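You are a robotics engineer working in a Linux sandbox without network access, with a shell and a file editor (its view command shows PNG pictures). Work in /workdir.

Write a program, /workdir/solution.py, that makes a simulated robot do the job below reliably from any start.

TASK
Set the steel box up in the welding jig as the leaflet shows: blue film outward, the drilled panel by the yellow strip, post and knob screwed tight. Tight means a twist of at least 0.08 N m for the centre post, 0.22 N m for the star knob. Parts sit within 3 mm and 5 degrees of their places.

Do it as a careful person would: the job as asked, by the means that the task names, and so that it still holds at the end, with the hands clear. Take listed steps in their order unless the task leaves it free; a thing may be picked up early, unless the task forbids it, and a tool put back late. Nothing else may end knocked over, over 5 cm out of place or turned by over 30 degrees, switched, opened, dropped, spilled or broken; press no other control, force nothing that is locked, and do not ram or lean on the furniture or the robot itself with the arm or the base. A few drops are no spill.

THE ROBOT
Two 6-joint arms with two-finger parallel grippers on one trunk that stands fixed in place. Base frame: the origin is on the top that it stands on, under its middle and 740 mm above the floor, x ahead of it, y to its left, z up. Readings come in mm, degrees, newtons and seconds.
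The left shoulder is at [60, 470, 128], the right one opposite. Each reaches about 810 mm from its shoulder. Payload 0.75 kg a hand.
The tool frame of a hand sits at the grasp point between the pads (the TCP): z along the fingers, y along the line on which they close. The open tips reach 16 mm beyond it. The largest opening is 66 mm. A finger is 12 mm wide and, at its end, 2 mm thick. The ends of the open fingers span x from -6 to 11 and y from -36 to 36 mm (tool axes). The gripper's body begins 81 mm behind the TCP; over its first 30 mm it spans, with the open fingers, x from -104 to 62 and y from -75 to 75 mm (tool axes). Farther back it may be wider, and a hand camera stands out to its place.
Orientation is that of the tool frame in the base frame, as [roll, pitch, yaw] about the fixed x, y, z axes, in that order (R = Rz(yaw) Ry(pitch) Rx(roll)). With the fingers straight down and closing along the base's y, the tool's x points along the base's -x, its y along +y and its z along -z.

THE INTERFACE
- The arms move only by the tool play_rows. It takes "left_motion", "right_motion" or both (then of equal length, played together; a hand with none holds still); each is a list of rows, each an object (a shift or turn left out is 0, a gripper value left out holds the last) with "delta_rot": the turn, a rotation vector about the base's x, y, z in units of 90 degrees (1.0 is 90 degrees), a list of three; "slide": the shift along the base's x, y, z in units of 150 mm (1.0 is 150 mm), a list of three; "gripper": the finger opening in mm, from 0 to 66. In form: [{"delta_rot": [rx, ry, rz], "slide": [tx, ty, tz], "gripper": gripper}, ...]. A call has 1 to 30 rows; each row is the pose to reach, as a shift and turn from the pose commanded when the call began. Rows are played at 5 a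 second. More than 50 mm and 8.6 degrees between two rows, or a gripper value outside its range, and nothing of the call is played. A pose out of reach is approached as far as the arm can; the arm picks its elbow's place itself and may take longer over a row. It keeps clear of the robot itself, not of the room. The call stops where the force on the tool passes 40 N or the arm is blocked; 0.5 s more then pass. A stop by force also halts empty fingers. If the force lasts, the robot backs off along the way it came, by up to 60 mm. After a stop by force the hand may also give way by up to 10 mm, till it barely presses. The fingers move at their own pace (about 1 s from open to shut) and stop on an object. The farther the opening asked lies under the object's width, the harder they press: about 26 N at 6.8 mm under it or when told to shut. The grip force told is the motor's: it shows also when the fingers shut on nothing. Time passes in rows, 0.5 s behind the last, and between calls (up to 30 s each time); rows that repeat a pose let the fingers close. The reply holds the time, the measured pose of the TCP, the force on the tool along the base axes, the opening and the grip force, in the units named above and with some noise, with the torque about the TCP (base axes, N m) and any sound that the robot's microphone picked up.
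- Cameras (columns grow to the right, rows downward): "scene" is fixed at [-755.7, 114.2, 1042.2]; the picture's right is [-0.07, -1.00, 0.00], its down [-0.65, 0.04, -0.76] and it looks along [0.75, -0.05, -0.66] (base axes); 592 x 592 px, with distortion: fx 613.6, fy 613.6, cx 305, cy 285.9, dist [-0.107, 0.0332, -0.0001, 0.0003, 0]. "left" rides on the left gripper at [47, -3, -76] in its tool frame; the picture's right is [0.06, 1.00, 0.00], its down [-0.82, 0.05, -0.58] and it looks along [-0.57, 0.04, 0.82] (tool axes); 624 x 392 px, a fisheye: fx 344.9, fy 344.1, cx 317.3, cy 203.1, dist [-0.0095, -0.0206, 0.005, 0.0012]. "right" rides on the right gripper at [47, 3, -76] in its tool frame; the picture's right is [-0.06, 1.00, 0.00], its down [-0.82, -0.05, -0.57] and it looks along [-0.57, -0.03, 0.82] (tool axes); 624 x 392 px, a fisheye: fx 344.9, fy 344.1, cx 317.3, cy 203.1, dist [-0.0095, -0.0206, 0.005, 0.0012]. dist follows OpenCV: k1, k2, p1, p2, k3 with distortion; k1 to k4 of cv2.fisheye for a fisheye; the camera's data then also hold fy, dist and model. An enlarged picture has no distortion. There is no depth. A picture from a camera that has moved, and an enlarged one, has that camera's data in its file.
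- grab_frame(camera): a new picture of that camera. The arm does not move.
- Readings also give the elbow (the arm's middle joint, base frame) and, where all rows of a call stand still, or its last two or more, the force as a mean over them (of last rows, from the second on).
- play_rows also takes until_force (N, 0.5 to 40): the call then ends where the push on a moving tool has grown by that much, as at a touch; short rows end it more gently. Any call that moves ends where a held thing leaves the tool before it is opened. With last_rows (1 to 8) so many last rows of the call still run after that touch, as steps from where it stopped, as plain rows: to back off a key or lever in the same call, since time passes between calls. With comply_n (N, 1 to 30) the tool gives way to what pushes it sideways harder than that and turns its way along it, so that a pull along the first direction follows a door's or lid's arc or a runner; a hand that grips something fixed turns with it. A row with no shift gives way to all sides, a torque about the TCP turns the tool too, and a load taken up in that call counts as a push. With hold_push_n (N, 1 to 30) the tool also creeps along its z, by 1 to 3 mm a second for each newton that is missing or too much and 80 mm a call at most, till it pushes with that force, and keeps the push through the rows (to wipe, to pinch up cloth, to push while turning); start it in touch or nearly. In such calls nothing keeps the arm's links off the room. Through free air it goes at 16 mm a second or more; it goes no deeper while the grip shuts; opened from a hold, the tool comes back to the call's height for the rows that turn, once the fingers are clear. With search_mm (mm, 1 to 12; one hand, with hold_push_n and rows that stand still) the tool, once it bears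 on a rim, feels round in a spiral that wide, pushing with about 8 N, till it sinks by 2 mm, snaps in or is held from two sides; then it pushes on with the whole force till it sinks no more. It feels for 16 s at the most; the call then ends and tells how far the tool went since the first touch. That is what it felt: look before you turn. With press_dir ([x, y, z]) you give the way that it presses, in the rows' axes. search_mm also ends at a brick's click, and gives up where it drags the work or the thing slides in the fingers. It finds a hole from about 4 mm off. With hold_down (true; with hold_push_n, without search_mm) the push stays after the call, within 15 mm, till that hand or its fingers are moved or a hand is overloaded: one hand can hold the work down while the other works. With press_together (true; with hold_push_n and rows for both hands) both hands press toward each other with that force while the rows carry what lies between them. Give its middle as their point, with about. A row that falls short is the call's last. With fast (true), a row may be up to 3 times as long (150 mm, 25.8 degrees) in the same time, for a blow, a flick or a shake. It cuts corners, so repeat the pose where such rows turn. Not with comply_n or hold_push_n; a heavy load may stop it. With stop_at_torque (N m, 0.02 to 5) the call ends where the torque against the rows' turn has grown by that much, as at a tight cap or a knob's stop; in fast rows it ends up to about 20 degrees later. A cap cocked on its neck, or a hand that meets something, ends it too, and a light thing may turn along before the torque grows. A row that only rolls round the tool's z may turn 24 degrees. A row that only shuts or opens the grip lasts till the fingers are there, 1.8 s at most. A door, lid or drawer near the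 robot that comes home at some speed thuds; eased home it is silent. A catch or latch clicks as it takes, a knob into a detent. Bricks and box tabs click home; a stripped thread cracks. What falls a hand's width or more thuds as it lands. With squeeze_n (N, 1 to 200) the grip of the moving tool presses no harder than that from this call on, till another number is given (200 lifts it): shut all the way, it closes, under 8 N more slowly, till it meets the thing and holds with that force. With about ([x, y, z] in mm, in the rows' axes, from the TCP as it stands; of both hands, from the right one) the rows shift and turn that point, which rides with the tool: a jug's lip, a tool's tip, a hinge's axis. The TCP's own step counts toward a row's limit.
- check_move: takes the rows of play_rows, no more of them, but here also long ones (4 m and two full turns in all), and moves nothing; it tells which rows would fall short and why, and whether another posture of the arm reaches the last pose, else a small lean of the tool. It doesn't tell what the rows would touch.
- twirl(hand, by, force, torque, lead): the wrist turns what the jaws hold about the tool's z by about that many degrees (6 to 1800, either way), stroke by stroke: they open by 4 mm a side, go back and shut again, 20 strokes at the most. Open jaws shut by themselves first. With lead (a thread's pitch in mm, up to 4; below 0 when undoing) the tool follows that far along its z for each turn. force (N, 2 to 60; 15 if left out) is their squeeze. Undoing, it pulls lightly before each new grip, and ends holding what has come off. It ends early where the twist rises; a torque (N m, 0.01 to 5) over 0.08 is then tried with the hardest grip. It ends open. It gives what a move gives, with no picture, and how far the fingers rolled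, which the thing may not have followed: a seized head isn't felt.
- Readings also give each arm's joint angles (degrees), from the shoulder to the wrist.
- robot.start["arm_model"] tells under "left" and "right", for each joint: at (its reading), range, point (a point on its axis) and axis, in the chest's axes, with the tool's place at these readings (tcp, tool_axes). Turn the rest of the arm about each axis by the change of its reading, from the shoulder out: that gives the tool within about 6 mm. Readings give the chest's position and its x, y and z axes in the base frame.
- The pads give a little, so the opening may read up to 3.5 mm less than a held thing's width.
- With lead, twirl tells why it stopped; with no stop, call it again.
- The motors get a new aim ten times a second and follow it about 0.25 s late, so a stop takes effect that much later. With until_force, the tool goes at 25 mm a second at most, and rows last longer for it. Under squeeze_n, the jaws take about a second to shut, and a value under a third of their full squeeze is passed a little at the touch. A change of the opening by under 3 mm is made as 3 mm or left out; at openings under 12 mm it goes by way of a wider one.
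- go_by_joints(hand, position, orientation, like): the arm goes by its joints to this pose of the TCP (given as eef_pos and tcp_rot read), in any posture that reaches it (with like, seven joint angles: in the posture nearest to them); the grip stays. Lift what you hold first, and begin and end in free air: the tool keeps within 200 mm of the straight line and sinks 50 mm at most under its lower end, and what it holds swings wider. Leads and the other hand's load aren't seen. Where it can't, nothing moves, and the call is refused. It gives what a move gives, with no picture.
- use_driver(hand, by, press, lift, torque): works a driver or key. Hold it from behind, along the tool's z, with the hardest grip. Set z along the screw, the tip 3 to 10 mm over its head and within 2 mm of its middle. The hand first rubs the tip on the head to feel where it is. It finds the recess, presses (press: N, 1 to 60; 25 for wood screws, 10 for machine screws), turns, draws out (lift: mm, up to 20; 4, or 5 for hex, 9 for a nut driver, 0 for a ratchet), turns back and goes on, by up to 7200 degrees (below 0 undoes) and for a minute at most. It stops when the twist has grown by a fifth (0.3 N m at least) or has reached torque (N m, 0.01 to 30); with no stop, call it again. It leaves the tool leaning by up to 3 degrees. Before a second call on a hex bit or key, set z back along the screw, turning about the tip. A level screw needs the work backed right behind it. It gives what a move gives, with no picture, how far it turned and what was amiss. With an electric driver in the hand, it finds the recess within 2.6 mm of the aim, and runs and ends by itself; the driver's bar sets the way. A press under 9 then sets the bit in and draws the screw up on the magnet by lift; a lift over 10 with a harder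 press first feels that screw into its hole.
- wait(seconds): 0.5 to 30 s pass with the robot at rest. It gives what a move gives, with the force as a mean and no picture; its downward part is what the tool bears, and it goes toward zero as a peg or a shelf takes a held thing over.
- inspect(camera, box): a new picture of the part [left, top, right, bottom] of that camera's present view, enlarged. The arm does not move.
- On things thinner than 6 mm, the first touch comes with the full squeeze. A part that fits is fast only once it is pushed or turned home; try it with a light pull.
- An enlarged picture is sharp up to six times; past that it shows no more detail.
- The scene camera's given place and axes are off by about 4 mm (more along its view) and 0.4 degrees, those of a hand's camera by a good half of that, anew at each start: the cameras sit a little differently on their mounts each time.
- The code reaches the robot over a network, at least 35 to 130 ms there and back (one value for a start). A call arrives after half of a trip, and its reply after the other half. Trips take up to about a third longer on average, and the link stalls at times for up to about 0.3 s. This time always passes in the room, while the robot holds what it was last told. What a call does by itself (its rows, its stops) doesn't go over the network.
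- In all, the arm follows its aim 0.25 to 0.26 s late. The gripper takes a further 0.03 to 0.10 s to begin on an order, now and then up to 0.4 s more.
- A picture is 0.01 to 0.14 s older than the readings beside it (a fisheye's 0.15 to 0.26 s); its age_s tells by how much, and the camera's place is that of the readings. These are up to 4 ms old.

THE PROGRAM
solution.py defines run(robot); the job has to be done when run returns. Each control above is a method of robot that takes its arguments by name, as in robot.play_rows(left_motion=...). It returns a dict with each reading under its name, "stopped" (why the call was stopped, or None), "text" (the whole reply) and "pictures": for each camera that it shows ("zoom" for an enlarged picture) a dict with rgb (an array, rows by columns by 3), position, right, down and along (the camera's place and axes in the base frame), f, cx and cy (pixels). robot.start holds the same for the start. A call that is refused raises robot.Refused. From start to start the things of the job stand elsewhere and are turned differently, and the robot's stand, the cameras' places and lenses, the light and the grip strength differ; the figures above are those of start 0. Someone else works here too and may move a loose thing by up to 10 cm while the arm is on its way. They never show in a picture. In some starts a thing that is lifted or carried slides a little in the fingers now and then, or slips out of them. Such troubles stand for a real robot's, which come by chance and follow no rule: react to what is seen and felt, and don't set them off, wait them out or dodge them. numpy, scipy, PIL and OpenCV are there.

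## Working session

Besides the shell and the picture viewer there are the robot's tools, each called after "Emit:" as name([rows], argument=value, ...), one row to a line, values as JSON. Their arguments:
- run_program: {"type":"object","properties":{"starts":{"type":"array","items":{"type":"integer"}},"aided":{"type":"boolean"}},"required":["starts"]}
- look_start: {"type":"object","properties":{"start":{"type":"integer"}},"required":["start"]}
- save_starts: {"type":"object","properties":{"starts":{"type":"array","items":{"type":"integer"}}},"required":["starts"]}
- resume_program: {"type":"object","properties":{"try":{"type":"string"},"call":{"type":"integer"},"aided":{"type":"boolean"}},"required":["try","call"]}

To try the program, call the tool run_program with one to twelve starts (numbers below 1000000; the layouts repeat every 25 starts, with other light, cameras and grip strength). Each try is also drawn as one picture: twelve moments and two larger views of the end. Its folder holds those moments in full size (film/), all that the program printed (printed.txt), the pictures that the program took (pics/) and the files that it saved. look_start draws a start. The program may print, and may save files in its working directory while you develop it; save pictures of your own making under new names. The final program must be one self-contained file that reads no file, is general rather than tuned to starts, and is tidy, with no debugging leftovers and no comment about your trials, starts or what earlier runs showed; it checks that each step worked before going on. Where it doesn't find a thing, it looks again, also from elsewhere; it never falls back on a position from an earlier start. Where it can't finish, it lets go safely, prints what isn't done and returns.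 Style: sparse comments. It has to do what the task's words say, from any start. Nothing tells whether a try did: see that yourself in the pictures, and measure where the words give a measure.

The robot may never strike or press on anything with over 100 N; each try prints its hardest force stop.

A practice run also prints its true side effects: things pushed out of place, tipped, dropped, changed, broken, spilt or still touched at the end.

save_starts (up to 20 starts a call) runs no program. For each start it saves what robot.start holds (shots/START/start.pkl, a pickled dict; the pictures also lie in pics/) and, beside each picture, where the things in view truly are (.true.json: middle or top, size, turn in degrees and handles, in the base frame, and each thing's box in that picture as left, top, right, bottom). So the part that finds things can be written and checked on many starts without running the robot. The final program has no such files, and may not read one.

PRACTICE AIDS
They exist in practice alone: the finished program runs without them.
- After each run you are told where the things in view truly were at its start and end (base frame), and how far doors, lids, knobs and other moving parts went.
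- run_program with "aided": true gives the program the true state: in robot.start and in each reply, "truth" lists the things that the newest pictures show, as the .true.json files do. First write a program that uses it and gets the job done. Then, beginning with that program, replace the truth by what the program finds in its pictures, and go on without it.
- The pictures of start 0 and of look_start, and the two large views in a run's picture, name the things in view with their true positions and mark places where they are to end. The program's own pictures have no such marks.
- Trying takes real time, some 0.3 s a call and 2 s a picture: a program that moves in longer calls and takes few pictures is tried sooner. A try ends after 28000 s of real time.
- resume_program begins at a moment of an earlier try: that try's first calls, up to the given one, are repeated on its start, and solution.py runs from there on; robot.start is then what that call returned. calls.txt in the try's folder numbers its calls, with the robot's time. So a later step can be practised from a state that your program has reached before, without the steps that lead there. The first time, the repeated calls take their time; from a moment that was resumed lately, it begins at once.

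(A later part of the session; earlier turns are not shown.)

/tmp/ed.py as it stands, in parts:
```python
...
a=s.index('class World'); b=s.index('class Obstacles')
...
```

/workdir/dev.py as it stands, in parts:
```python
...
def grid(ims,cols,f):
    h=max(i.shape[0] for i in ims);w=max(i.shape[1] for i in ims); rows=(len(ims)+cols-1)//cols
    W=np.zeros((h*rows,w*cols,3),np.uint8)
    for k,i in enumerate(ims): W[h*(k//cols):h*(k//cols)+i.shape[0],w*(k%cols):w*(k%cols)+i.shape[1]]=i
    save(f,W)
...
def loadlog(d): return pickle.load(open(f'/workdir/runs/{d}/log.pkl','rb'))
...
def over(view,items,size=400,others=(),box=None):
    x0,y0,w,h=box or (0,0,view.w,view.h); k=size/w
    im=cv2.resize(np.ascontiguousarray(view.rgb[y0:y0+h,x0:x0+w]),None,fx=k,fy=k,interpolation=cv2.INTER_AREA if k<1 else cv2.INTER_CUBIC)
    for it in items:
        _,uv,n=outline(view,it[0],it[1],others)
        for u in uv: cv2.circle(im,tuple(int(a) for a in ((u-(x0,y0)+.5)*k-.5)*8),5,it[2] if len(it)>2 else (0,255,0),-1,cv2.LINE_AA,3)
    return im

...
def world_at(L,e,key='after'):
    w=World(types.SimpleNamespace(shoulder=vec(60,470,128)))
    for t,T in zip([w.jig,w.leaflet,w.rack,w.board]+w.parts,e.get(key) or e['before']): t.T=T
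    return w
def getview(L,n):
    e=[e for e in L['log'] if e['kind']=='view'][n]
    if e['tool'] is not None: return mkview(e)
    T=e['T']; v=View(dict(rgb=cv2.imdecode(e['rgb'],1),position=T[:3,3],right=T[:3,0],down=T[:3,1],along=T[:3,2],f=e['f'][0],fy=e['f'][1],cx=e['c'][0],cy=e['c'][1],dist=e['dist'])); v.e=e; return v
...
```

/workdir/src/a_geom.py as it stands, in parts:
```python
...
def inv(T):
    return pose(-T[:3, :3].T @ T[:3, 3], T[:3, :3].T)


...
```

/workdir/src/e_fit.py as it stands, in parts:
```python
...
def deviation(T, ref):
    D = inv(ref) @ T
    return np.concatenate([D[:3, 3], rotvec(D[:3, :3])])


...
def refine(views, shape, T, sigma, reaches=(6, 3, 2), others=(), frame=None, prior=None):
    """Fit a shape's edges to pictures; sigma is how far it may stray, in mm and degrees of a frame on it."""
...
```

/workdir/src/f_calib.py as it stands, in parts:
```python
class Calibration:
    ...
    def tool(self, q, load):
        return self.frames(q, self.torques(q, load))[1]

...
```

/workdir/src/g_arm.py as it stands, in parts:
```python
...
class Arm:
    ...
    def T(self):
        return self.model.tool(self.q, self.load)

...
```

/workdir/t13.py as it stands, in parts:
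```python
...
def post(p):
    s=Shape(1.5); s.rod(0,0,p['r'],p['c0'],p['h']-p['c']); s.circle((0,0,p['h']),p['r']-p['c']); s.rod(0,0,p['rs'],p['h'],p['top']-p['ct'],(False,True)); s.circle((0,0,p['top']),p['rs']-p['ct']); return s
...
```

```bash
cd /workdir && cat src/j_plan.py src/k_eyes.py src/l_hands.py src/z_dev.py
```

```text
def lean(T):
    return angle(T[:3, 2], -Z)


def backed(T, distance):
    return T @ pose(-Z * distance)


class Seat:
    """Where a part is to go: poses on a base, and the heights over them at which it has to enter something."""

    def __init__(self, base, poses, gates=(), bulge=0.0, plumb=False):
        self.base, self.poses, self.gates, self.bulge, self.plumb = base, poses, gates, bulge, plumb
        self.hover = max([*gates, 70 * (bulge > 0)]) + 22

    def goal(self, k):
        return self.poses[k] if self.base is None else self.base.T @ self.poses[k]


class Planner:
    """Weighs holds and places by the arm's reach and the room round the hand."""

    STEEPEST = 61.0
    STANDOFF = 50.0

    def __init__(self, arm, world):
        self.arm, self.world = arm, world
        self.barred = []

    def strain(self, poses, obstacles, opening, load):
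        """How awkward it is to go through these poses; infinite where it cannot be done."""
        balls, reach, room = hand_points(opening), 30.0, 25.0
        if any(far < 12 and turn < 5 for far, turn in (gap(poses[0], T) for T in self.barred)):
            return math.inf
        postures = []
        for T in poses:
            postures.append(self.arm.model.joints(T, load))
            reach = min(reach, slack(postures[-1]))
            if reach < 0.3:
                return math.inf
        for T in poses:
            room = min(room, obstacles.around(T, balls, limit=25))
            if room < 6.2:
                return math.inf
        if np.ptp(postures, axis=0).max() > 40 or obstacles.around_arm(postures[0], self.arm.shoulder) < 10:
            return math.inf
        return 5 / (1.5 + reach) + 3 / (room - 5) + (lean(poses[0]) / 40) ** 2

    def standoff(self, T):
        return shifted(backed(T, self.STANDOFF), Z * lean(T) / 4)

    def taking(self, part, T, width, obstacles):
        """The cost of taking a part with the tool at T, and the opening to come with."""
        for spare, extra in ((16, 0.0), (9, 0.7)):
            opening = min(66.0, width + spare)
            way = [T, backed(T, 12), backed(T, 25), self.standoff(T)]
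            cost = self.strain(way, obstacles, opening, 0.0)
            if cost < math.inf:
                lifts = slack(self.arm.model.joints(shifted(T, Z * 25), part.mass)) > 0
                return cost + extra if lifts else math.inf, opening
        return math.inf, 66.0

    def placing(self, part, G, width, seat, obstacles):
        """The cost of the best of a seat's poses for a part held in this way, and that pose's number."""
        options = [(math.inf, 0)]
        for k in range(len(seat.poses)):
            T = seat.goal(k) @ G
            if lean(T) < (4 if seat.plumb else self.STEEPEST) and (lean(T) / 40) ** 2 + 0.3 < min(options)[0]:
                way = [T, backed(T, 20), self.standoff(T), shifted(T, Z * 15), shifted(T, Z * seat.hover)]
                options.append((self.strain(way, obstacles, min(66.0, width + 8), part.mass), k))
        return min(options)

    def choose(self, part, seat):
        """The best way to take a part for a seat: cost, grip, the tool's pose on the part, opening; or None."""
        around, without = self.world.obstacles(), self.world.obstacles(part)
        options, chosen = [], (math.inf,)
        for grip in part.grips:
            least = min(lean(seat.goal(k) @ grip.G) for k in range(len(seat.poses)))
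            starts = [S @ grip.G for S in part.spins if lean(part.T @ S @ grip.G) < self.STEEPEST]
            if starts and least < self.STEEPEST:
                options.append((grip.cost + (least / 40) ** 2 + min(lean(part.T @ G) / 40 for G in starts) ** 2, grip, starts))
        for bound, grip, starts in sorted(options, key=lambda o: o[0]):
            if bound + 1.0 > chosen[0]:
                break
            takes = [(*self.taking(part, part.T @ G, grip.width, around), G) for G in starts]
            cost, opening, G = min(takes, key=lambda t: t[0])
            if cost < math.inf:
                cost += grip.cost + self.placing(part, grip.G, grip.width, seat, without)[0]
                if cost < chosen[0]:
                    chosen = cost, grip, G, opening
        return chosen if chosen[0] < math.inf else None


def aimed(point, distance, R, given):
    """The tool's pose with these axes at which a point shows clear of the fingers."""
    sight = R @ rot(Y * -15) @ Z
    return pose(point - distance * sight - R @ given[:3, 3], R)


class Scout:
    """Moves the arm about and keeps the knowledge of the table up to date."""

    HIGH = 305.0
    TOUR = ((5, 400), (0, 600), (-22, 600), (-45, 470), (-72, 580), (-68, 380), (-95, 520), (-92, 270))

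    def __init__(self, robot):
        self.robot = robot
        self.arm = Arm(robot, "left")
        self.world = World(self.arm)
        self.views = []
        self.held, self.G = None, None

    def balls(self, opening=None):
        balls = hand_points(max(self.arm.opening, opening or 0))
        if self.held:
            balls = np.vstack([balls, with_radius(apply(inv(self.G), self.held.skin), 0)])
        return balls

    def go(self, T, grip=None, beyond=()):
        """Go to a pose by a free way; False if there is none, or the robot would not go on beyond it."""
        arm = self.arm
        way = route(arm, self.world.obstacles(self.held), arm.q, arm.joints(T), self.balls(grip))
        say('no way' if way is None else 'go %d' % len(way))  #dev
        if way is None or not arm.allows(way + [arm.joints(U) for U in beyond]):
            return False
        arm.sweep(way, grip)
        return True

    def screens(self, *skip):
        if self.held:
            self.held.T = self.arm.T @ inv(self.G)
        return self.world.screens(*skip)

    def park_other_arm(self):
        other = Arm(self.robot, "right")
        if abs(other.q[0]) > 20:
            w = (other.read[:3, 3] - other.shoulder) * (1, 1, 0)
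            q = backward(shifted(other.read, unit(w) * min(0, 380 - norm(w)) + Z * (330 - other.read[2, 3])),
                         other.shoulder)
            other.sweep([q, q * (0, 1, 1, 1, 1, 0)])

    def overhead(self, point, yaw, tilt=0.0, toward=0.0):
        """The pose above everything from which a point of the table shows; None where the arm cannot take it."""
        arm = self.arm
        R = downward(yaw, tilt, toward)
        T = aimed(point, 0, R, arm.lens.given)
        sight = R @ rot(Y * -15) @ Z
        T = shifted(T, sight * (self.HIGH - T[2, 3]) / sight[2])
        if slack(arm.model.joints(T, 0)) > 3 and self.world.obstacles().around(T, self.balls()) > 20:
            return T
        return None

    def view_from_above(self, point, turn=0):
        bearing = heading(point - self.arm.shoulder)
        for tilt in (0, 10, 20, 30, 40):
            for side in (0, -30, -60, 180) if tilt else (0,):
                T = self.overhead(point, bearing + turn + side % -180, tilt, bearing + side)
                if T is not None and self.go(T, 66):
                    self.views = self.views[-19:] + [self.arm.look()]
                    return self.views[-1:]
        return []

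    def tour(self, turn=0):
        views = []
        for bearing, distance in self.TOUR:
            views += self.view_from_above(self.arm.shoulder * (1, 1, 0) + rz(bearing) @ X * distance, turn)
        return views

    def fit_base(self, view, base, reach):
        """Fit the jig, or a part on it, to a picture in which it may lie so many pixels off."""
        others = self.screens(base)
        starts = [base.T]
        if reach > 6:
            tries = []
            for yaw in np.arange(-(reach // 20), reach // 20 + 1) * 2.0:
                T = turned(base.T, rz(yaw))
                score, start, end = best_shift(view, base.shape, T, reach, others, 2.7)
                tries.append((score, swing(view, T, start, end)))
            starts = [T for _, T in sorted(tries, key=lambda t: -t[0])[:2]]
        sigma = LOOSE if reach > 20 else (3, 3, 3, 0.3, 0.3, 0.5)
        fit = best(refine([view], base.shape, T, sigma, (6, 6, 4, 3, 2), others) for T in starts)
        return fit if fit.share > 0.66 and fit.count > 110 else None

    def get_bearings(self):
        """Find the jig, and learn from sights of it how the hand and its camera truly stand."""
        arm, jig = self.arm, self.world.jig
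        self.park_other_arm()
        arm.fix_aim()
        arm.look()
        arm.sweep([arm.joints(raised(arm.T, self.HIGH, arm.shoulder))], 66)
        self.scene = View(self.robot.grab_frame(camera="scene")["pictures"]["scene"])
        seen = find_jig(self.scene, jig.shape).T
        jig.T = arm.model.origin = levelled(seen, FEET)
        out = heading(jig.centre - arm.shoulder)
        for yaw, tilt, toward in ((0, 0, 0), (80, 0, 0), (160, 15, 0), (90, 20, 90), (0, 20, -60),
                                  (-80, 15, 0), (-160, 0, 0), (-90, 20, -90), (0, 20, 0)):
            T = self.overhead(jig.T[:3, 3], out + yaw, tilt, out + toward)
            if T is None or not self.go(T):
                continue
            if not self.views:
                arm.grip(35)
                close = arm.look(apply(arm.T, Z * TIPS), 40)
                arm.model.mount -= deviation(find_fingertips(close, arm.opening).T, close.tool)[:3]
                arm.grip(66)
            self.views.append(arm.look())
            self.learn(self.views[-1], 60 if len(arm.model.sights) < 3 else 24)
        if len(arm.model.sights) < 4:
            raise Trouble("the jig is not to be seen")
        for view in self.tour():
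            self.learn(view, 24)
        for view in self.views:
            view.tool = arm.model.tool(view.q, 0)
            view.T = view.tool @ arm.model.camera(view.given)
        self.scene_fix = jig.T @ inv(seen)

    def learn(self, view, reach):
        fit = self.fit_base(view, self.world.jig, reach)
        say('learn', fit and (round(fit.share, 2), fit.count))  #dev
        if fit and fit.count > 150:
            self.arm.model.learn(view.q, 0, view, fit)
            self.world.jig.T = self.arm.model.jig()

    def take_stock(self, views):
        """Find in these pictures whatever has no known place."""
        w = self.world
        if w.leaflet.T is None:
            w.leaflet.T = levelled(find_leaflet(views, w.leaflet.shape, w.jig.centre).T)
        if w.rack.T is None:
            w.rack.T = find_rack(views, w)
        panels = [p for p in w.panels if p.T is None]
        if panels and w.rack.T is not None:
            sort_panels(views, panels, w)
        for group in ([w.board], w.blocks, [w.post], [w.ring], [w.cover], [w.washer], [w.knob]):
            lost = [t for t in group if t.T is None]
            if lost == [w.post] and w.board.T is not None:
                w.post.T = find_on_peg(views, w.post, w)
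                lost = lost * (w.post.T is None)
            if lost:
                for thing, T in zip(lost, find_things(views, lost[0], w, len(lost))):
                    thing.T = T
                    say('found', thing)  #dev

    def seek(self, part, near=None):
        """Look for a part round its last place, then everywhere."""
        for turn in (0, 90, -90) * (near is not None):
            if part.T is None:
                self.take_stock(self.view_from_above(near * (1, 1, 0), turn))
        for turn in (0, 70):
            if part.T is None:
                self.take_stock(self.tour(turn) + self.view_from_above(self.world.jig.centre, turn))
        if part.T is None:
            raise Trouble("the %s is not to be found" % part.name)

    def review(self, view, part):
        """Bring a part and its neighbours up to date from a close picture; False if the part is not there."""
        w, seen = self.world, True
        for thing in [part] + w.known(part, w.trunk, w.jig):
            if getattr(thing, "mounted", False) or norm(thing.centre - part.centre) > thing.radius + 130:
                continue
            others = self.screens(thing)
            if thing is not part and shown(view, thing, thing.T, others)[1] < 0.3:
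                continue
            fit = polish(view, thing, thing.T, others, thing.propped)
            if thing is part and part not in w.panels and (fit.share < 0.85 or part in (w.ring, w.washer, w.knob)):
                fresh = fit_at(view, part, part.centre, 8, w.levels(part.centre, part), others)
                if fresh.score > fit.score + 0.08 * fit.count:
                    fit = fresh
            say('review', thing, round(fit.share, 2), fit.count, deviation(fit.T, thing.T))  #dev
            if fit.share > 0.62:
                thing.T = fit.T if isinstance(thing, Part) else levelled(fit.T, fit.T[2, 3])
            elif thing is part:
                seen = False
        return seen

    def anchor(self, view, base):
        """Refit the work in the jig to a picture; False if too little of it shows."""
        fit = self.fit_base(view, base, 6) or self.fit_base(view, base, 16)
        say('anchor', base.name, fit and (round(fit.share, 2), fit.count, deviation(fit.T, base.T)))  #dev
        if fit:
            D = fit.T @ inv(base.T)
            for thing in [self.world.jig] + [p for p in self.world.parts if p.mounted]:
                thing.T = D @ thing.T
        return fit is not None

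    def from_afar(self):
        """An enlarged picture of the jig from the fixed camera, with the hand as a screen in it."""
        jig = self.world.jig
        c = self.scene.project(apply(inv(self.scene_fix), jig.centre + Z * 45))
        half = 150 * self.scene.f[0] / norm(jig.centre - self.scene.T[:3, 3])
        box = [int(v) for v in (*(c - half), *(c + half))]
        view = View(self.robot.inspect(camera="scene", box=box)["pictures"]["zoom"])
        view.T = self.scene_fix @ view.T
        view.screens = [(make_hand(self.arm.opening), self.arm.T)]
        fit = refine([view], jig.shape, jig.T, (5, 5, 5, 0.3, 0.3, 0.3), (10, 6, 4, 3, 2), self.screens(jig))
        view.T = jig.T @ inv(fit.T) @ view.T
        keep(view, 'afar')  #dev
        say('afar', round(fit.share, 2), fit.count, deviation(fit.T, jig.T))  #dev
        return [view] if fit.share > 0.45 else []

    def fit_in_hand(self, view, afar=False):
        """Measure how the part sits in the fingers."""
        part, tool = self.held, self.arm.T
        others = self.screens(part)
        views = [view] + (self.from_afar() if afar else [])

        def fitted(x, z, turn):
            T = tool @ pose((x, 0, z + 8), rot(Y * turn)) @ pose(Z * -8) @ inv(self.G)
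            return refine(views, part.shape, T, (3, 0.6, 3, 1, 4, 1.5), (16, 11, 7, 4, 3, 2), others, tool)

        fit = fitted(0, 0, 0)
        if fit.share < 0.85:
            slid = best(fitted(x, z, turn) for x in (0, -4, 4) for z in (0, 5) for turn in (0, -7, 7, -18, 18))
            if slid.score > fit.score + 0.2 * slid.count:
                fit = slid
        say('in hand', part.name, round(fit.share, 2), fit.count, deviation(fit.T @ self.G, tool))  #dev
        if fit.share < 0.55:
            return False
        self.G = inv(fit.T) @ tool
        return True


class Handler(Scout):
    """Takes parts and sets them down."""

    def __init__(self, robot):
        super().__init__(robot)
        self.planner = Planner(self.arm, self.world)
        self.width = 0.0

    def approach(self, part, seats):
        """Stand off a part, ready to take it for the first of these seats that it can be brought to."""
        arm, planner = self.arm, self.planner
        for _ in range(6):
            if part.T is None:
                self.seek(part)
            choice = next(filter(None, (planner.choose(part, seat) for seat in seats())), None)
            if choice is None:
                raise Trouble("the %s cannot be taken where it lies" % part.name)
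            cost, grip, G, opening = choice
            T = part.T @ G
            say('plan', part, 'cost %.1f width %d opening %d lean %d' % (cost, grip.width, opening, lean(T)), arm.joints(T))  #dev
            if not self.go(planner.standoff(T), opening, [T]):
                planner.barred.append(T)
                continue
            view = arm.look()
            if not self.review(view, part):
                last, part.T = part.centre, None
                self.take_stock([view])
                self.seek(part, last)
                continue
            far, turn = gap(part.T @ G, T)
            if far < 8 and turn < 5:
                cost, fitting = planner.taking(part, part.T @ G, grip.width, self.world.obstacles())
                if cost < math.inf:
                    return grip, G, fitting
        raise Trouble("the %s is not where it was seen" % part.name)

    def take(self, part, seats):
        arm = self.arm
        grip, G, opening = self.approach(part, seats)
        T = part.T @ G
        arm.fix_aim()
        arm.line(backed(T, 24), grip=opening)
        arm.settle(backed(T, 22), Z * TIPS, (0.8, 0.8, 1.5, 1, 1, 1))
        for back in (10, 0):
            arm.nudge(backed(T, back), Z * TIPS, (0.5, 0.5, 0.7, 1, 1, 1), rows=2, free=False)
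        if norm(arm.miss(T, Z * TIPS)[:3]) > 4:
            raise Trouble("the fingers met something on their way to the %s" % part.name)
        arm.settle(T, Z * TIPS, (0.8, 0.8, 0.8, 1.2, 1.2, 1.2), 2)
        say('at grip', arm.miss(T, Z * TIPS))  #dev
        self.width = arm.grip(0)
        say('gripped', self.width, arm.miss(T, Z * TIPS))  #dev
        if not grip.width - 4.5 < self.width < grip.width + 2.5:
            arm.grip(opening)
            raise Trouble("the %s was missed" % part.name)
        self.held, self.width, part.mounted = part, grip.width, False
        slid = inv(part.T @ G) @ arm.T
        self.G = G @ pose(slid[:3, 3] * (1, 0, 1), rot(rotvec(slid[:3, :3]) * Y))
        arm.load = part.mass
        T = arm.T
        if not arm.line(shifted(T, Z * 25), 7):
            raise Trouble("the %s does not come free" % part.name)
        say('lifted', arm.miss(shifted(T, Z * 25), Z * TIPS), arm.opening)  #dev

    def sight(self, seat, afar=False):
        view = self.arm.look()
        anchored = seat.base is None or self.anchor(view, seat.base)
        if not self.fit_in_hand(view, afar):
            raise Trouble("the %s does not show in the fingers" % self.held.name)
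        return anchored

    def lower(self, at, start, end):
        """Go down in short strokes; the height that was reached."""
        arm, tip = self.arm, inv(self.G)[:3, 3]
        for rise in np.linspace(start, end, 1 + math.ceil((start - end) / 10))[1:]:
            arm.nudge(at(rise), tip, (0.3, 0.3, 1, 1.5, 1.5, 25 / self.held.radius), rows=2, free=False)
            short = -arm.miss(at(rise), tip)[2]
            say('stroke', round(rise, 1), arm.miss(at(rise), tip), vec(*arm.reply['left_force']))  #dev
            if short > 2.8:
                break
        return rise + short

    def insert(self, seat, k):
        """Bring the held part into a seat; False if it caught on the way."""
        arm, part = self.arm, self.held
        within = (0.4, 0.4, 1.2, 0.8, 0.8, min(0.8, 25 / part.radius))

        def at(rise, aside=0.0):
            return shifted(seat.goal(k) @ pose(Y * aside), Z * rise) @ self.G

        if not self.go(at(seat.hover, seat.bulge), beyond=[at(0)]):
            self.planner.barred.append(at(0))
            raise Trouble("there is no way to the place of the %s" % part.name)
        arm.fix_aim()
        self.sight(seat, part in self.world.panels)
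        if seat.bulge:
            arm.settle(at(74, seat.bulge), inv(self.G)[:3, 3], (0.8, 0.8, 2, 1, 1, 1))
            arm.line(at(seat.gates[0] + 5, seat.bulge), 7)
        height = 8.0
        for gate in seat.gates:
            if gap(arm.T, at(gate + 3))[0] > 8:
                arm.line(at(gate + 5), 9)
            arm.settle(at(gate + 3), inv(self.G)[:3, 3], within)
            self.sight(seat)
            arm.settle(at(gate + 3), inv(self.G)[:3, 3], within)
            say('at gate', gate, arm.miss(at(gate + 3), inv(self.G)[:3, 3]))  #dev
            height = self.lower(at, gate + 3, max(gate - 6, -1.5))
            if height > max(gate - 3, 1.5):
                return False
        if not seat.gates or height > 30:
            arm.line(at(8), 9)
            height = 8.0
        if height > 0.5:
            height = self.lower(at, height, -1.5)
        self.sight(seat)
        far, turn = gap(arm.T @ inv(self.G), seat.goal(k))
        say('landed', round(height, 1), deviation(arm.T @ inv(self.G), seat.goal(k)))  #dev
        return seat.base is None or (far < 2.5 and turn < 3.5)

    def release(self):
        arm, part = self.arm, self.held
        part.T = arm.T @ inv(self.G)
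        arm.grip(self.width + 8)
        self.held, arm.load = None, 0.0
        T = part.T @ self.G
        arm.line(backed(T, 20), 7)
        arm.line(self.planner.standoff(T))


import pickle, time, traceback, sys
LOG = []
np.set_printoptions(precision=2, suppress=True, linewidth=200)
_look, _note = Arm.look, Arm.note
TAG = ['']; NOW = [0.0]; CELL = [None]; CALLS = [0]; TRUTH = []
_out = open('say.txt', 'w')
def _fmt(a):
    if isinstance(a, Thing): return a.name + ('(lost)' if a.T is None else '(%.0f,%.0f,%.1f t%.0f y%.0f)' % (*a.centre, angle(a.T[:3, 2], Z), heading(a.T[:3, 0])))
    if isinstance(a, np.ndarray): return '[' + ' '.join('%.1f' % v for v in a.ravel()) + ']'
    if isinstance(a, tuple): return ' '.join(map(_fmt, a))
    if isinstance(a, float): return '%.2f' % a
    return str(a)
def say(*a, loud=False):
    s = '%.0f v%d ' % (NOW[0], sum(e['kind'] == 'view' for e in LOG) - 1) + _fmt(a)
    _out.write(s + '\n'); _out.flush()
    if loud: print(s)
    c = CELL[0]
    if c is not None:
        for e in LOG[::-1]:
            if e['kind'] == 'view':
                if c.held and e.get('tool') is not None and gap(e['tool'], c.arm.T)[0] < 0.5: c.held.T = c.arm.T @ inv(c.G)
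                if abs(e['t'] - NOW[0]) < 0.01 or 'after' not in e: e['after'] = [None if t.T is None else t.T.copy() for t in allthings(c.world)]
                break
def allthings(w): return [w.jig, w.leaflet, w.rack, w.board] + w.parts
def keep(v, tag=None, arm=None):
    c = CELL[0]
    LOG.append(dict(kind='view', tag=tag or TAG[0], rgb=cv2.imencode('.png', v.rgb)[1], T=v.T, f=v.f, c=v.c, dist=v.dist, fisheye=v.fisheye, q=getattr(v, 'q', None), tool=getattr(v, 'tool', None),
                    given=getattr(v, 'given', None), opening=arm and arm.opening, t=NOW[0], load=arm and arm.load, G=c and c.G, held=c and c.held and c.world.parts.index(c.held),
                    before=c and [None if t.T is None else t.T.copy() for t in allthings(c.world)]))
def _look2(self, *a, **k):
    v = _look(self, *a, **k); keep(v, None, self)
    return v
def _note2(self, r):
    _note(self, r); NOW[0] = r['t']
    if self.side == 'left':
        LOG.append(dict(kind='move', tag=TAG[0], t=r['t'], q=self.q, goal=getattr(self, 'goal', None), way=getattr(self, 'way', None), bias=getattr(self, 'bias', None), load=self.load,
                        T=self.T, F=r.get('left_mean force', r['left_force']), M=r['left_moment'], opening=self.opening, grip=r['left_grip_force'], stopped=r['stopped'], text=r['text']))
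        if r['stopped'] or 'out of reach' in r['text'] or 'sound' in r['text'].lower(): say('REPLY', r['stopped'], ' | '.join(l for l in r['text'].splitlines() if not l.startswith(('left', 'right', 'chest', 't:')))[:400])
_send = Arm.send
def _send2(self, *a, **k):
    r = _send(self, *a, **k)
    if self.side == 'left' and LOG[-1]['kind'] == 'move': LOG[-1]['aim'] = self.aim; LOG[-1]['rows'] = len(a[0])
    return r
Arm.look, Arm.note, Arm.send = _look2, _note2, _send2
_init = Scout.__init__
def _init2(self, robot):
    _init(self, robot); CELL[0] = self
Scout.__init__ = _init2
def dump(**k):
    c = CELL[0]
    pickle.dump(dict(log=LOG, x=c.arm.model.x, mount=c.arm.model.mount, jig=c.world.jig.T, end=[t.T for t in allthings(c.world)], **k), open('log.pkl', 'wb'))
```

```bash
cd /workdir && cat exp5.py dev.py sv.py mv.py ed.py build.py; cat t21.py
```

```text
def show_reply(r, tag):
    say(tag, ' | '.join(l for l in r['text'].splitlines() if not l.startswith(('right', 'chest', 'left_elbow', 'left_joint')))[:900], loud=True)

def run(robot):
    c = Handler(robot); arm = c.arm; w = c.world
    try:
        TAG[0] = 'calib'; c.get_bearings(); c.take_stock(c.views)
        say('lost', [p.name for p in w.parts if p.T is None], loud=True)
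        TAG[0] = 'post'
        seat = Seat(w.jig, [pose(Z * (PLATE + 3), rz(a)) for a in ANY_WAY], (8,))
        c.take(w.post, lambda: [seat])
        cost, k = c.planner.placing(w.post, c.G, c.width, seat, w.obstacles(w.post))
        say('insert', c.insert(seat, k), loud=True)
        c.sight(seat); say('rise', (inv(w.jig.T) @ arm.T @ inv(c.G))[:3, 3] - Z * PLATE, loud=True)
        c.release()
        v = arm.look(); c.anchor(v, w.jig); fit = polish(v, w.post, w.post.T, c.screens(w.post), True); w.post.T = fit.T
        say('released', round(fit.share, 2), (inv(w.jig.T) @ fit.T)[:3, 3] - Z * PLATE, angle(fit.T[:3, 2], w.jig.T[:3, 2]), loud=True)
        if fit.share > 0.6:
            TAG[0] = 'twirl'
            T = pose(apply(w.post.T, Z * 63), downward(heading(w.post.centre - arm.shoulder)))
            T = T @ pose(X * arm.model.x[24])
            c.go(backed(T, 50), 30); arm.settle(backed(T, 20)); arm.line(T, 7); arm.settle(T)
            for n in range(3):
                z0 = arm.T[2, 3]
                r = robot.twirl(hand='left', by=BY, force=15, torque=0.2, lead=1.25); arm.note(r); arm.guess_aim(); show_reply(r, 'twirl')
                v = arm.look(); c.anchor(v, w.jig); fit = polish(v, w.post, w.post.T, c.screens(w.post), True); w.post.T = fit.T
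                say('after', arm.T[2, 3] - z0, round(fit.share, 2), (inv(w.jig.T) @ fit.T)[:3, 3] - Z * PLATE, angle(fit.T[:3, 2], w.jig.T[:3, 2]), loud=True)
            arm.line(backed(arm.T, 60))
    except Exception: traceback.print_exc(file=sys.stdout)
    dump()
BY = 1080
import glob,json,pickle,sys,os
from PIL import Image
for _f in sorted(glob.glob('/workdir/src/[a-y]_*.py')): exec(compile(open(_f).read(),_f,'exec'))
np.set_printoptions(precision=2,suppress=True,linewidth=200)
def loadpic(f):
    d=json.load(open(f.replace('.png','.json'))); d['rgb']=np.array(Image.open(f).convert('RGB')); return d
def save(f,im): Image.fromarray(im).save(f)
def draw(view,items,scale=1,others=()):
    im=cv2.resize(view.rgb,None,fx=scale,fy=scale,interpolation=cv2.INTER_CUBIC)
    cs,_=cv2.findContours((~view.free).astype(np.uint8),cv2.RETR_LIST,cv2.CHAIN_APPROX_SIMPLE)
    cv2.drawContours(im,[(c*scale).astype(np.int32) for c in cs],-1,(0,120,255),1)
    for it in items:
        sh,T=it[:2]; col=it[2] if len(it)>2 else (0,255,0)
        _,uv,n=outline(view,sh,T,others)
        for u in uv:
            x,y=np.round((u+0.5)*scale-0.5).astype(int); im[max(y,0):y+1+(scale>1),max(x,0):x+1+(scale>1)]=col
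    return im
def grid(ims,cols,f):
    h=max(i.shape[0] for i in ims);w=max(i.shape[1] for i in ims); rows=(len(ims)+cols-1)//cols
    W=np.zeros((h*rows,w*cols,3),np.uint8)
    for k,i in enumerate(ims): W[h*(k//cols):h*(k//cols)+i.shape[0],w*(k%cols):w*(k%cols)+i.shape[1]]=i
    save(f,W)
def bundle(build,p,obs,free,iters=4,reach=2.5,sigma=(20,20,20,5,5,5),damp=2.0):
    p=dict(p)
    for it in range(iters):
        sh=build(p); alt=[build({**p,k:p[k]+1e-3}) for k in free]
        H=np.eye(len(free))*damp; g=np.zeros(len(free)); shares=[]
        for o in obs:
            v,T=o[:2]; oth=o[2] if len(o)>2 else ()
            f=refine([v],sh,T,sigma,(3,2),oth); T=o[1]=f.T; shares.append(f.share)
            P,uv,n=outline(v,sh,T,oth)
            if len(P)<10: continue
            off,st=edge_offsets(v,uv,n,reach)
            w=np.clip((st-v.grain)/(3*v.grain),0,1)*np.maximum(1-(off/(reach*1.1))**2,0)**2; k=w.argmax(1); i=np.arange(len(P)); w=w[i,k]; off=off[i,k]
            sl=np.stack([((v.project(apply(T,P+0.05*e))-uv)*n).sum(1)/0.05 for e in np.eye(3)],1); Jp=np.hstack([sl,np.cross(P,sl)*np.pi/180])
            cols=[]
            for a in alt:
                P2,uv2,_=outline(v,a,T,oth)
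                if len(P2)!=len(P) or np.abs(P2-P).max()>0.05:
                    j=((P[:,None]-P2[None])**2).sum(2).argmin(1); ok=np.abs(P2[j]-P).max(1)<0.05
                    cols.append(((uv2[j]-uv)*n).sum(1)/1e-3*ok)
                else: cols.append(((uv2-uv)*n).sum(1)/1e-3)
            Jk=np.stack(cols,1); A=Jp.T@(Jp*w[:,None])+np.diag(1/np.square(sigma)); B=Jp.T@(Jk*w[:,None]); Ai=np.linalg.inv(A)
            H+=Jk.T@(Jk*w[:,None])-B.T@Ai@B; g+=Jk.T@(w*off)-B.T@Ai@(Jp.T@(w*off))
        d=np.linalg.solve(H,g)
        for k,x in zip(free,d): p[k]+=x
        print(it,round(np.mean(shares),3),{k:round(float(p[k]),2) for k in free})
    return p
def qof(r,side='left'):
    j=r[side+'_joint angles']; g=-1 if side=='left' else 1
    return vec(g*j[0],j[1]+CRANK,j[3]-CRANK,g*j[4],j[5],g*j[6])
def mkview(e):
    T=e['T']; v=View(dict(rgb=cv2.imdecode(e['rgb'],1),position=T[:3,3],right=T[:3,0],down=T[:3,1],along=T[:3,2],f=e['f'][0],fy=e['f'][1],cx=e['c'][0],cy=e['c'][1],dist=e['dist'],model='fisheye' if e['fisheye'] else ''))
    v.q,v.tool,v.given,v.opening,v.tag,v.t,v.e=e['q'],e['tool'],e['given'],e['opening'],e['tag'],e['t'],e; v.mask_fingers(v.tool,v.opening+1.2*(e['load']>0)); return v
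def loadlog(d): return pickle.load(open(f'/workdir/runs/{d}/log.pkl','rb'))
def views(L,tag=""): return [mkview(e) for e in L['log'] if e['kind']=='view' and e['tag'].startswith(tag)]
def recal(L,vs):
    m=Calibration(vec(60,470,128)); m.x=L['x']; m.mount=L['mount']
    for v in vs:
        v.tool=m.tool(v.q,v.e['load']); v.T=v.tool@m.camera(v.given); v.mask_fingers(v.tool,v.opening)
    return vs
def over(view,items,size=400,others=(),box=None):
    x0,y0,w,h=box or (0,0,view.w,view.h); k=size/w
    im=cv2.resize(np.ascontiguousarray(view.rgb[y0:y0+h,x0:x0+w]),None,fx=k,fy=k,interpolation=cv2.INTER_AREA if k<1 else cv2.INTER_CUBIC)
    for it in items:
        _,uv,n=outline(view,it[0],it[1],others)
        for u in uv: cv2.circle(im,tuple(int(a) for a in ((u-(x0,y0)+.5)*k-.5)*8),5,it[2] if len(it)>2 else (0,255,0),-1,cv2.LINE_AA,3)
    return im

def recal(L,vs):
    if 'newx' not in L:
        m=Calibration(vec(60,470,128)); m.mount=L['mount']; m.origin=shifted(L['jig'],Z*(FEET-L['jig'][2,3])); m.x=L['x'].copy(); m.x[30:]=0
        if L['jig'][2,3]<1:
            jig=make_jig()
            for v in views(L,'calib')[3:]+views(L,'survey'):
                f=refine([v],jig,L['jig'],LOOSE,(8,6,4,3,2))
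                if f.share>.68 and f.count>150: m.learn(v.q,0,v,f)
        L['newx']=m
    m=L['newx']
    for v in vs:
        v.tool=m.tool(v.q,v.e['load']); v.T=v.tool@m.camera(v.given); v.mask_fingers(v.tool,v.opening)
    return vs

def say(*a,**k): pass
def keep(*a,**k): pass
import types
def world_at(L,e,key='after'):
    w=World(types.SimpleNamespace(shoulder=vec(60,470,128)))
    for t,T in zip([w.jig,w.leaflet,w.rack,w.board]+w.parts,e.get(key) or e['before']): t.T=T
    return w
def getview(L,n):
    e=[e for e in L['log'] if e['kind']=='view'][n]
    if e['tool'] is not None: return mkview(e)
    T=e['T']; v=View(dict(rgb=cv2.imdecode(e['rgb'],1),position=T[:3,3],right=T[:3,0],down=T[:3,1],along=T[:3,2],f=e['f'][0],fy=e['f'][1],cx=e['c'][0],cy=e['c'][1],dist=e['dist'])); v.e=e; return v
def showviews(d,ns,size=624,cols=2,plain=False,box=None):
    L=loadlog(d); ims=[]
    for n in ns:
        v=getview(L,n); w=world_at(L,v.e); bx=box or (0,0,v.w,v.h); k=size/bx[2]
        im=over(v,[],size,box=bx)
        if not plain:
          for t in w.known(w.trunk):
            _,uv,_=outline(v,t.shape,t.T,w.screens(t))
            for u in uv[::2]: cv2.circle(im,tuple(int(a) for a in ((u-bx[:2]+.5)*k-.5)*8),4,(0,255,0) if isinstance(t,Part) else (255,0,255),-1,cv2.LINE_AA,3)
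        cv2.putText(im,str(n),(4,16),0,.55,(255,255,0),2); ims.append(im)
    grid(ims,cols,'/tmp/a.png')
from dev import *
kw=eval('dict('+(sys.argv[3] if len(sys.argv)>3 else '')+')')
showviews(sys.argv[1],eval(sys.argv[2]),**kw)
from dev import *
L=loadlog(sys.argv[1]); a,b=map(float,sys.argv[2:4])
for e in L['log']:
    if e['kind']=='move' and a<=e['t']<=b: print('%.1f'%e['t'],e.get('rows'),'q',e['q'].round(1),'q-goal',(e['q']-e['goal']).round(2),'bias',e['bias'].round(1),'F',np.round(e['F']),e['opening'],e['stopped'] or '')
def sub(f,*pairs):
    f='/workdir/'+f if '.py' in f and ('/' in f or f.startswith(('exp','dev','build','t'))) else __import__('glob').glob('/workdir/src/'+f+'*')[0]
    s=open(f).read()
    for a,b in zip(pairs[::2],pairs[1::2]):
        assert a in s,(f,a)
        s=s.replace(a,b)
    open(f,'w').write(s)
def cut(f,a,b,new):
    f=__import__('glob').glob('/workdir/src/'+f+'*')[0]; s=open(f).read(); i=s.index(a); j=s.index(b,i) if b else len(s)
    open(f,'w').write(s[:i]+new+s[j:])
import sys,glob
fs=sorted(glob.glob('/workdir/src/[a-y]_*.py'))
if len(sys.argv)>1: fs+=['/workdir/src/z_dev.py']+[f for f in sys.argv[1:] if f!='dev']
txt=''.join(open(f).read() for f in fs)
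if len(sys.argv)==1: txt=''.join(l for l in txt.splitlines(True) if not l.rstrip().endswith('#dev'))
open('/workdir/solution.py','w').write(txt)
compile(open('/workdir/solution.py').read(),'solution.py','exec')
from t18 import *
def fullworld(d):
    L=loadlog(d); vs=recal(L,views(L,'calib')[3:]+views(L,'survey')); vs=[v for v in vs if v.fisheye]; w=mkworld(L)
    w.leaflet.T=find_leaflet(vs,w.leaflet.shape,w.jig.T[:3,3]).T; w.rack.T=find_rack(vs,w); sort_panels(vs,w.panels,w)
    for ths in ([w.board],w.blocks,[w.ring],[w.cover],[w.washer],[w.knob]):
        for th,T in zip(ths,find_things(vs,ths[0],w,len(ths))): th.T=T
    w.post.T=find_on_peg(vs,w.post,w); w.arm.model=L['newx']; w.arm.load=0
    return L,vs,w
def seats(w):
    P=PLATE; spin=lambda z:[pose(Z*z,rz(a)) for a in ANY_WAY]
    blocks=[pose(rz(a)@vec(0,r-9.65,P),rz(a)) for a,r in ((0,72.3),(180,72.3),(90,97.4),(-90,97.4))]
    slots=[B@pose((0,-11.55,5.5)) for B in blocks]
    yield w.post,Seat(w.jig,spin(P+8),(3,))
    yield w.ring,Seat(w.jig,spin(P),(117,72))
    for b,B in zip(w.blocks,blocks): yield b,Seat(w.jig,[B],(15.6,))
    for p,S in zip(w.panels,[slots[1],slots[0],slots[2],slots[3]]): yield p,Seat(w.jig,[S],(22.5,))
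    yield w.cover,Seat(w.jig,[pose(Z*(P+69.5),rz(a)) for a in (0,180)],(41,6))
    yield w.washer,Seat(w.jig,spin(P+99.5),(17,))
    yield w.knob,Seat(w.jig,spin(P+114),(3,),plumb=True)
if __name__=='__main__':
  for d in sys.argv[1:]:
    L,vs,w=fullworld(d); pl=Planner(w.arm,w); print(d)
    for part,seat in seats(w):
        t=time.time(); c=pl.choose(part,seat)
        if c is None: print('  ',part.name,'none',round(time.time()-t,1)); part.T=seat.goal(0); continue
        cost,grip,G,op=c; k=pl.placing(part,grip.G,grip.width,seat,w.obstacles(part))[1]; A,B=part.T@G,seat.goal(k)@grip.G
        print('  ',part.name,'cost %.1f w%d op%d lean %d %d'%(cost,grip.width,op,lean(A)*np.sign(-A[2,0]),lean(B)*np.sign(-B[2,0])),w.arm.model.joints(A,0).round(),w.arm.model.joints(B,0).round(),round(time.time()-t,1))
        part.T=seat.goal(k)
```

```bash
cd /workdir && ls runs | tail -5; cat runs/023_start1/say.txt | cut -c1-260 | tail -60; echo; tail -25 runs/023_start0/say.txt | cut -c1-200
```

```text
021_start0
021_start1
022_start0
023_start0
023_start1
56 v17 learn 0.97 218
56 v17 learn None
56 v17 learn None
56 v17 learn 1.00 130
56 v17 learn None
56 v17 learn 0.96 392
56 v17 learn None
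56 v17 learn None
56 v17 found peg board(641,428,0.9 t3 y39)
56 v17 found slotted block(449,231,11.4 t10 y-37)
56 v17 found slotted block(348,155,13.8 t0 y-70)
56 v17 found slotted block(178,155,13.9 t0 y-62)
56 v17 found slotted block(77,53,13.2 t0 y91)
56 v17 found purge ring(662,334,5.6 t0 y0)
56 v17 found cover(244,-28,14.5 t1 y135)
56 v17 found washer(702,670,4.9 t0 y-0)
56 v17 found star knob(526,359,22.9 t41 y-53)
56 v17 lost []
56 v17 plan centre post(698,475,64.7 t1 y-0) cost 1.6 width 16 opening 32 lean 22 [2.9 59.5 36.7 -7.6 61.5 -160.1]
56 v17 go 2
56 v17 plan centre post(698,475,64.7 t1 y-0) cost 1.6 width 16 opening 32 lean 21 [-3.4 62.2 31.6 13.1 66.7 143.4]
56 v17 go 1
80 v18 review centre post(698,475,64.7 t1 y-0) 0.89 42 [-7.0 1.7 7.3 0.4 -0.4 0.0]
80 v18 review peg board(641,428,0.9 t3 y39) 1.00 154 [-4.9 3.8 5.6 0.4 -0.8 1.1]
80 v18 plan centre post(691,476,72.1 t0 y0) cost 1.6 width 16 opening 32 lean 22 [-3.5 59.1 36.0 13.7 65.0 142.9]
80 v18 go 1
82 v19 review centre post(691,476,72.1 t0 y0) 0.91 43 [-1.0 -0.1 1.0 0.0 -0.0 -0.0]
82 v19 review peg board(635,428,6.5 t0 y41) 1.00 148 [-1.1 0.8 1.0 0.1 0.2 -0.1]
92 v19 at grip [-0.7 0.4 -2.7 0.2 0.3 -0.5]
94 v19 gripped 14.60 [-2.1 0.5 -3.1 0.2 0.7 -0.4]
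95 v19 lifted [-1.7 -0.5 -4.7 -0.0 0.9 -0.3] 14.60
95 v19 go 1
99 v20 anchor jig 0.95 550 [0.4 0.8 1.0 0.0 -0.0 -0.1]
99 v20 in hand centre post 0.88 37 [0.5 -0.2 0.5 0.8 0.0 0.3]
103 v21 anchor jig 0.95 509 [-0.3 0.0 0.0 -0.0 0.0 0.2]
103 v21 in hand centre post 0.95 40 [0.1 -0.1 -0.0 0.0 0.0 0.0]
107 v21 at gate 8 [0.1 -0.1 -0.9 -0.5 -0.7 0.3]
109 v21 stroke 2.00 [-0.9 0.5 -1.8 -1.0 -1.3 -0.1] [-1.0 1.1 0.6]
110 v21 stroke -1.50 [0.6 -0.8 -2.2 -1.4 -1.8 -0.2] [-10.8 6.1 9.4]
110 v22 anchor jig 0.96 480 [0.4 0.4 -0.2 0.0 -0.1 -0.2]
110 v22 in hand centre post 0.84 61 [-1.0 -0.1 -0.6 -1.1 1.6 -0.5]
110 v22 landed 0.70 [0.1 0.1 1.2 0.1 0.3 0.4]
110 v22 insert True
110 v23 anchor jig 0.96 479 [0.0 -0.0 0.0 0.0 -0.0 -0.0]
110 v23 in hand centre post 0.85 62 [0.0 -0.0 -0.1 0.0 -0.0 0.0]
110 v23 rise [-0.1 -0.0 4.3]
116 v24 anchor jig 0.96 600 [-0.1 -0.3 -0.1 -0.1 0.0 0.0]
116 v24 released 0.94 [-0.1 -0.2 5.5] 0.18
116 v24 go 3
199 v24 twirl t: 199.0 | left_eef_pos: [313.9, 316.1, 76.2] | left_tcp_rot: [179.6, -1.9, 28.2] | left_force: [2.3, -1.0, -0.3] | left_mean force: [1.51, -1.44, -0.12] | left_moment: [0.04, 0.04, 0.02] | left_opening: 66.0 | left_grip_force: 0.0 | fingers roll
199 v25 anchor jig 0.98 436 [-0.5 0.5 -0.0 0.0 -0.1 0.1]
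199 v25 after -9.63 0.70 [-1.5 0.4 8.0] 1.15
265 v25 REPLY the twist at the wrist rose to the torque asked for fingers rolled: 653.0 | strokes: 8 | stopped: the twist at the wrist rose to the torque asked for
265 v25 twirl t: 264.7 | left_eef_pos: [313.5, 317.2, 72.7] | left_tcp_rot: [178.5, 0.1, 95.7] | left_force: [-1.3, 0.9, -0.1] | left_mean force: [-1.38, 1.15, -0.51] | left_moment: [-0.02, -0.05, -0.04] | left_opening: 24.7 | left_grip_force: 0.1 | fingers ro
265 v26 anchor jig 0.95 459 [0.0 -0.6 -0.1 0.1 0.2 0.1]
265 v26 after -3.46 0.70 [-1.6 -2.2 8.9] 1.98
320 v26 REPLY the twist at the wrist rose to the torque asked for fingers rolled: 184.0 | strokes: 5 | stopped: the twist at the wrist rose to the torque asked for
320 v26 twirl t: 320.4 | left_eef_pos: [318.2, 316.0, 78.0] | left_tcp_rot: [179.9, 2.2, 152.1] | left_force: [1.0, -0.5, 0.0] | left_mean force: [0.31, -0.49, -0.21] | left_moment: [0.02, 0.05, -0.02] | left_opening: 65.5 | left_grip_force: 0.1 | fingers roll
320 v27 anchor jig 0.92 448 [0.2 -0.5 0.4 -0.1 0.1 -0.0]
320 v27 after 5.17 0.76 [0.0 -0.5 12.5] 0.22

57 v17 found star knob(526,201,10.8 t180 y42)
57 v17 lost []
57 v17 plan centre post(580,425,70.0 t0 y0) cost 0.8 width 16 opening 32 lean 0 [-4.2 47.9 55.3 -0.7 75.7 -121.5]
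57 v17 go 1
57 v17 plan centre post(580,425,70.0 t0 y0) cost 0.8 width 16 opening 32 lean 0 [-5.8 47.9 55.3 -0.7 75.7 101.8]
57 v17 go 1
80 v18 review centre post(580,425,70.0 t0 y0) 0.97 209 [0.4 -0.3 2.2 -0.1 -0.2 0.0]
80 v18 review panel rack(430,484,14.0 t0 y28) 1.00 27 [1.1 1.1 -0.1 0.1 0.0 0.3]
80 v18 review peg board(560,353,5.7 t0 y75) 0.88 166 [-0.1 -0.2 0.8 -0.0 0.3 -0.2]
80 v18 review drilled panel(451,494,45.0 t0 y118) 0.99 157 [0.9 0.7 0.9 0.1 -0.1 0.3]
80 v18 review long panel(491,516,45.0 t0 y118) 0.89 102 [1.3 2.3 -4.8 -1.1 0.2 0.4]
80 v18 review short panel(410,473,45.0 t0 y118) 0.88 49 [1.1 -1.6 -1.5 -0.0 0.0 -6.0]
85 v18 at grip [0.5 0.3 -0.0 0.0 -0.7 0.2]
87 v18 gripped 14.80 [1.4 0.2 1.5 -0.1 -1.0 -0.2]
88 v18 lifted [-0.2 -0.5 -1.9 0.0 0.3 0.0] 14.80
88 v18 go 1
92 v19 anchor jig 0.95 433 [0.1 0.7 0.8 0.3 0.2 -0.1]
92 v19 in hand centre post 0.57 115 [-11.4 -0.2 15.7 -0.5 8.7 0.0]
101 v20 anchor jig 0.95 467 [0.1 -0.4 0.3 -0.1 -0.1 0.1]
101 v20 in hand centre post 0.56 116 [0.1 -0.1 -0.1 0.0 -1.5 0.0]
110 v20 at gate 8 [1.4 -0.3 -1.6 -0.1 -1.5 0.3]
111 v20 stroke 2.00 [0.3 0.0 -0.2 -0.6 -2.1 -0.0] [-1.7 0.7 -0.1]
112 v20 stroke -1.50 [-1.3 1.4 -1.2 -0.5 -1.9 -0.1] [-0.8 0.1 0.3]
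112 v21 anchor jig 0.93 432 [-0.1 0.5 -0.5 0.1 0.0 -0.0]
112 v21 in hand centre post 0.53 107 [0.1 0.1 0.1 -0.1 0.3 0.0]
```

View /workdir/start0/pics/000_scene.png

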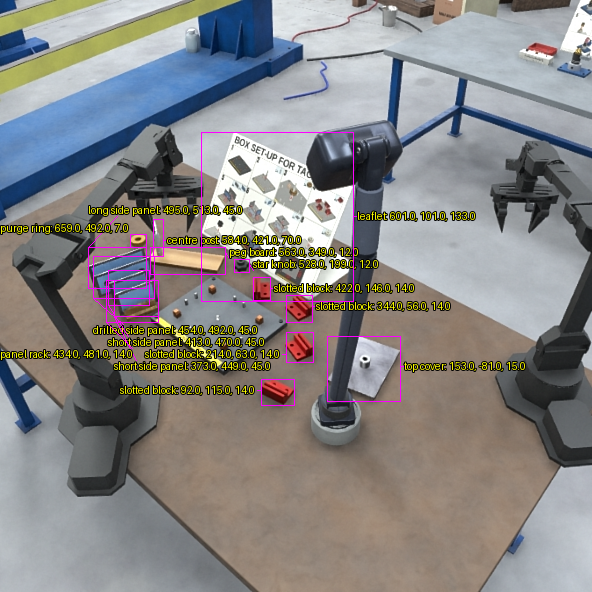

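```bash
cd /workdir && python3 sv.py 023_start0 "[18,19,20,21]" "plain=False,size=624,cols=2" && cp /tmp/a.png /tmp/b.png && python3 sv.py 023_start0 "[18,19,20,21]" "plain=True,size=624,cols=2"
```

```text
(no output)
```

View /tmp/b.png

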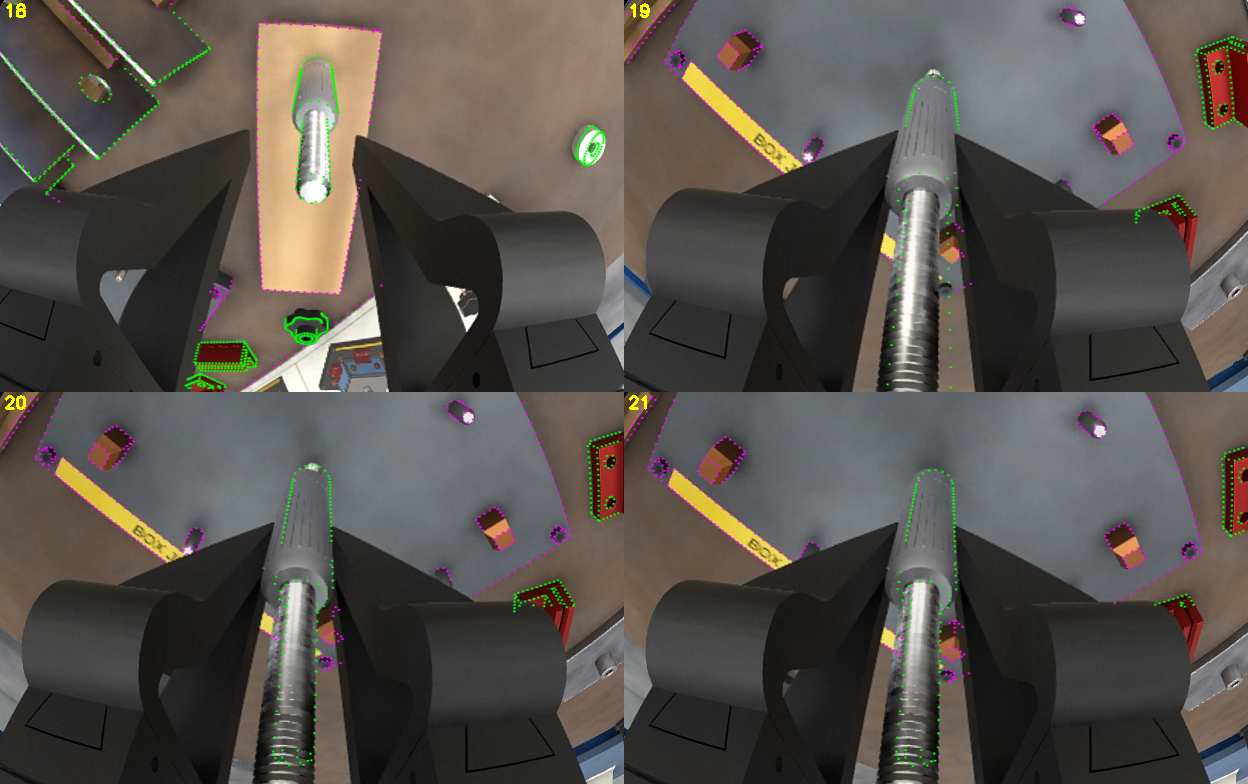

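```bash
cd /workdir && cat > t24.py <<'E'
from dev import *
L=loadlog('023_start0'); v=getview(L,19); e=v.e; w=world_at(L,e,'before'); G=e['G']; T=v.tool@inv(G)
ims=[over(v,[(w.post.shape,T)],600,box=(200,40,220,350))]
for reaches in ((16,11,7,4,3,2),(7,4,3,2),(4,3,2)):
    f=refine([v],w.post.shape,T,(3,0.6,3,1,4,1.5),reaches,(),v.tool); print(reaches,f.share,f.count,deviation(f.T@G,v.tool))
ims.append(over(v,[(w.post.shape,f.T)],600,box=(200,40,220,350)))
grid(ims,2,'/tmp/a.png')
E
python3 t24.py
```

```text
(16, 11, 7, 4, 3, 2) 0.505 101 [-10.65  -0.17  18.79  -0.53   7.2    0.  ]
(7, 4, 3, 2) 0.41007194244604317 57 [ 0.8  -0.44 -1.65  1.11 -0.78 -0.  ]
(4, 3, 2) 0.4357142857142857 61 [ 0.47 -0.45 -0.99  1.14 -0.57 -0.  ]
```

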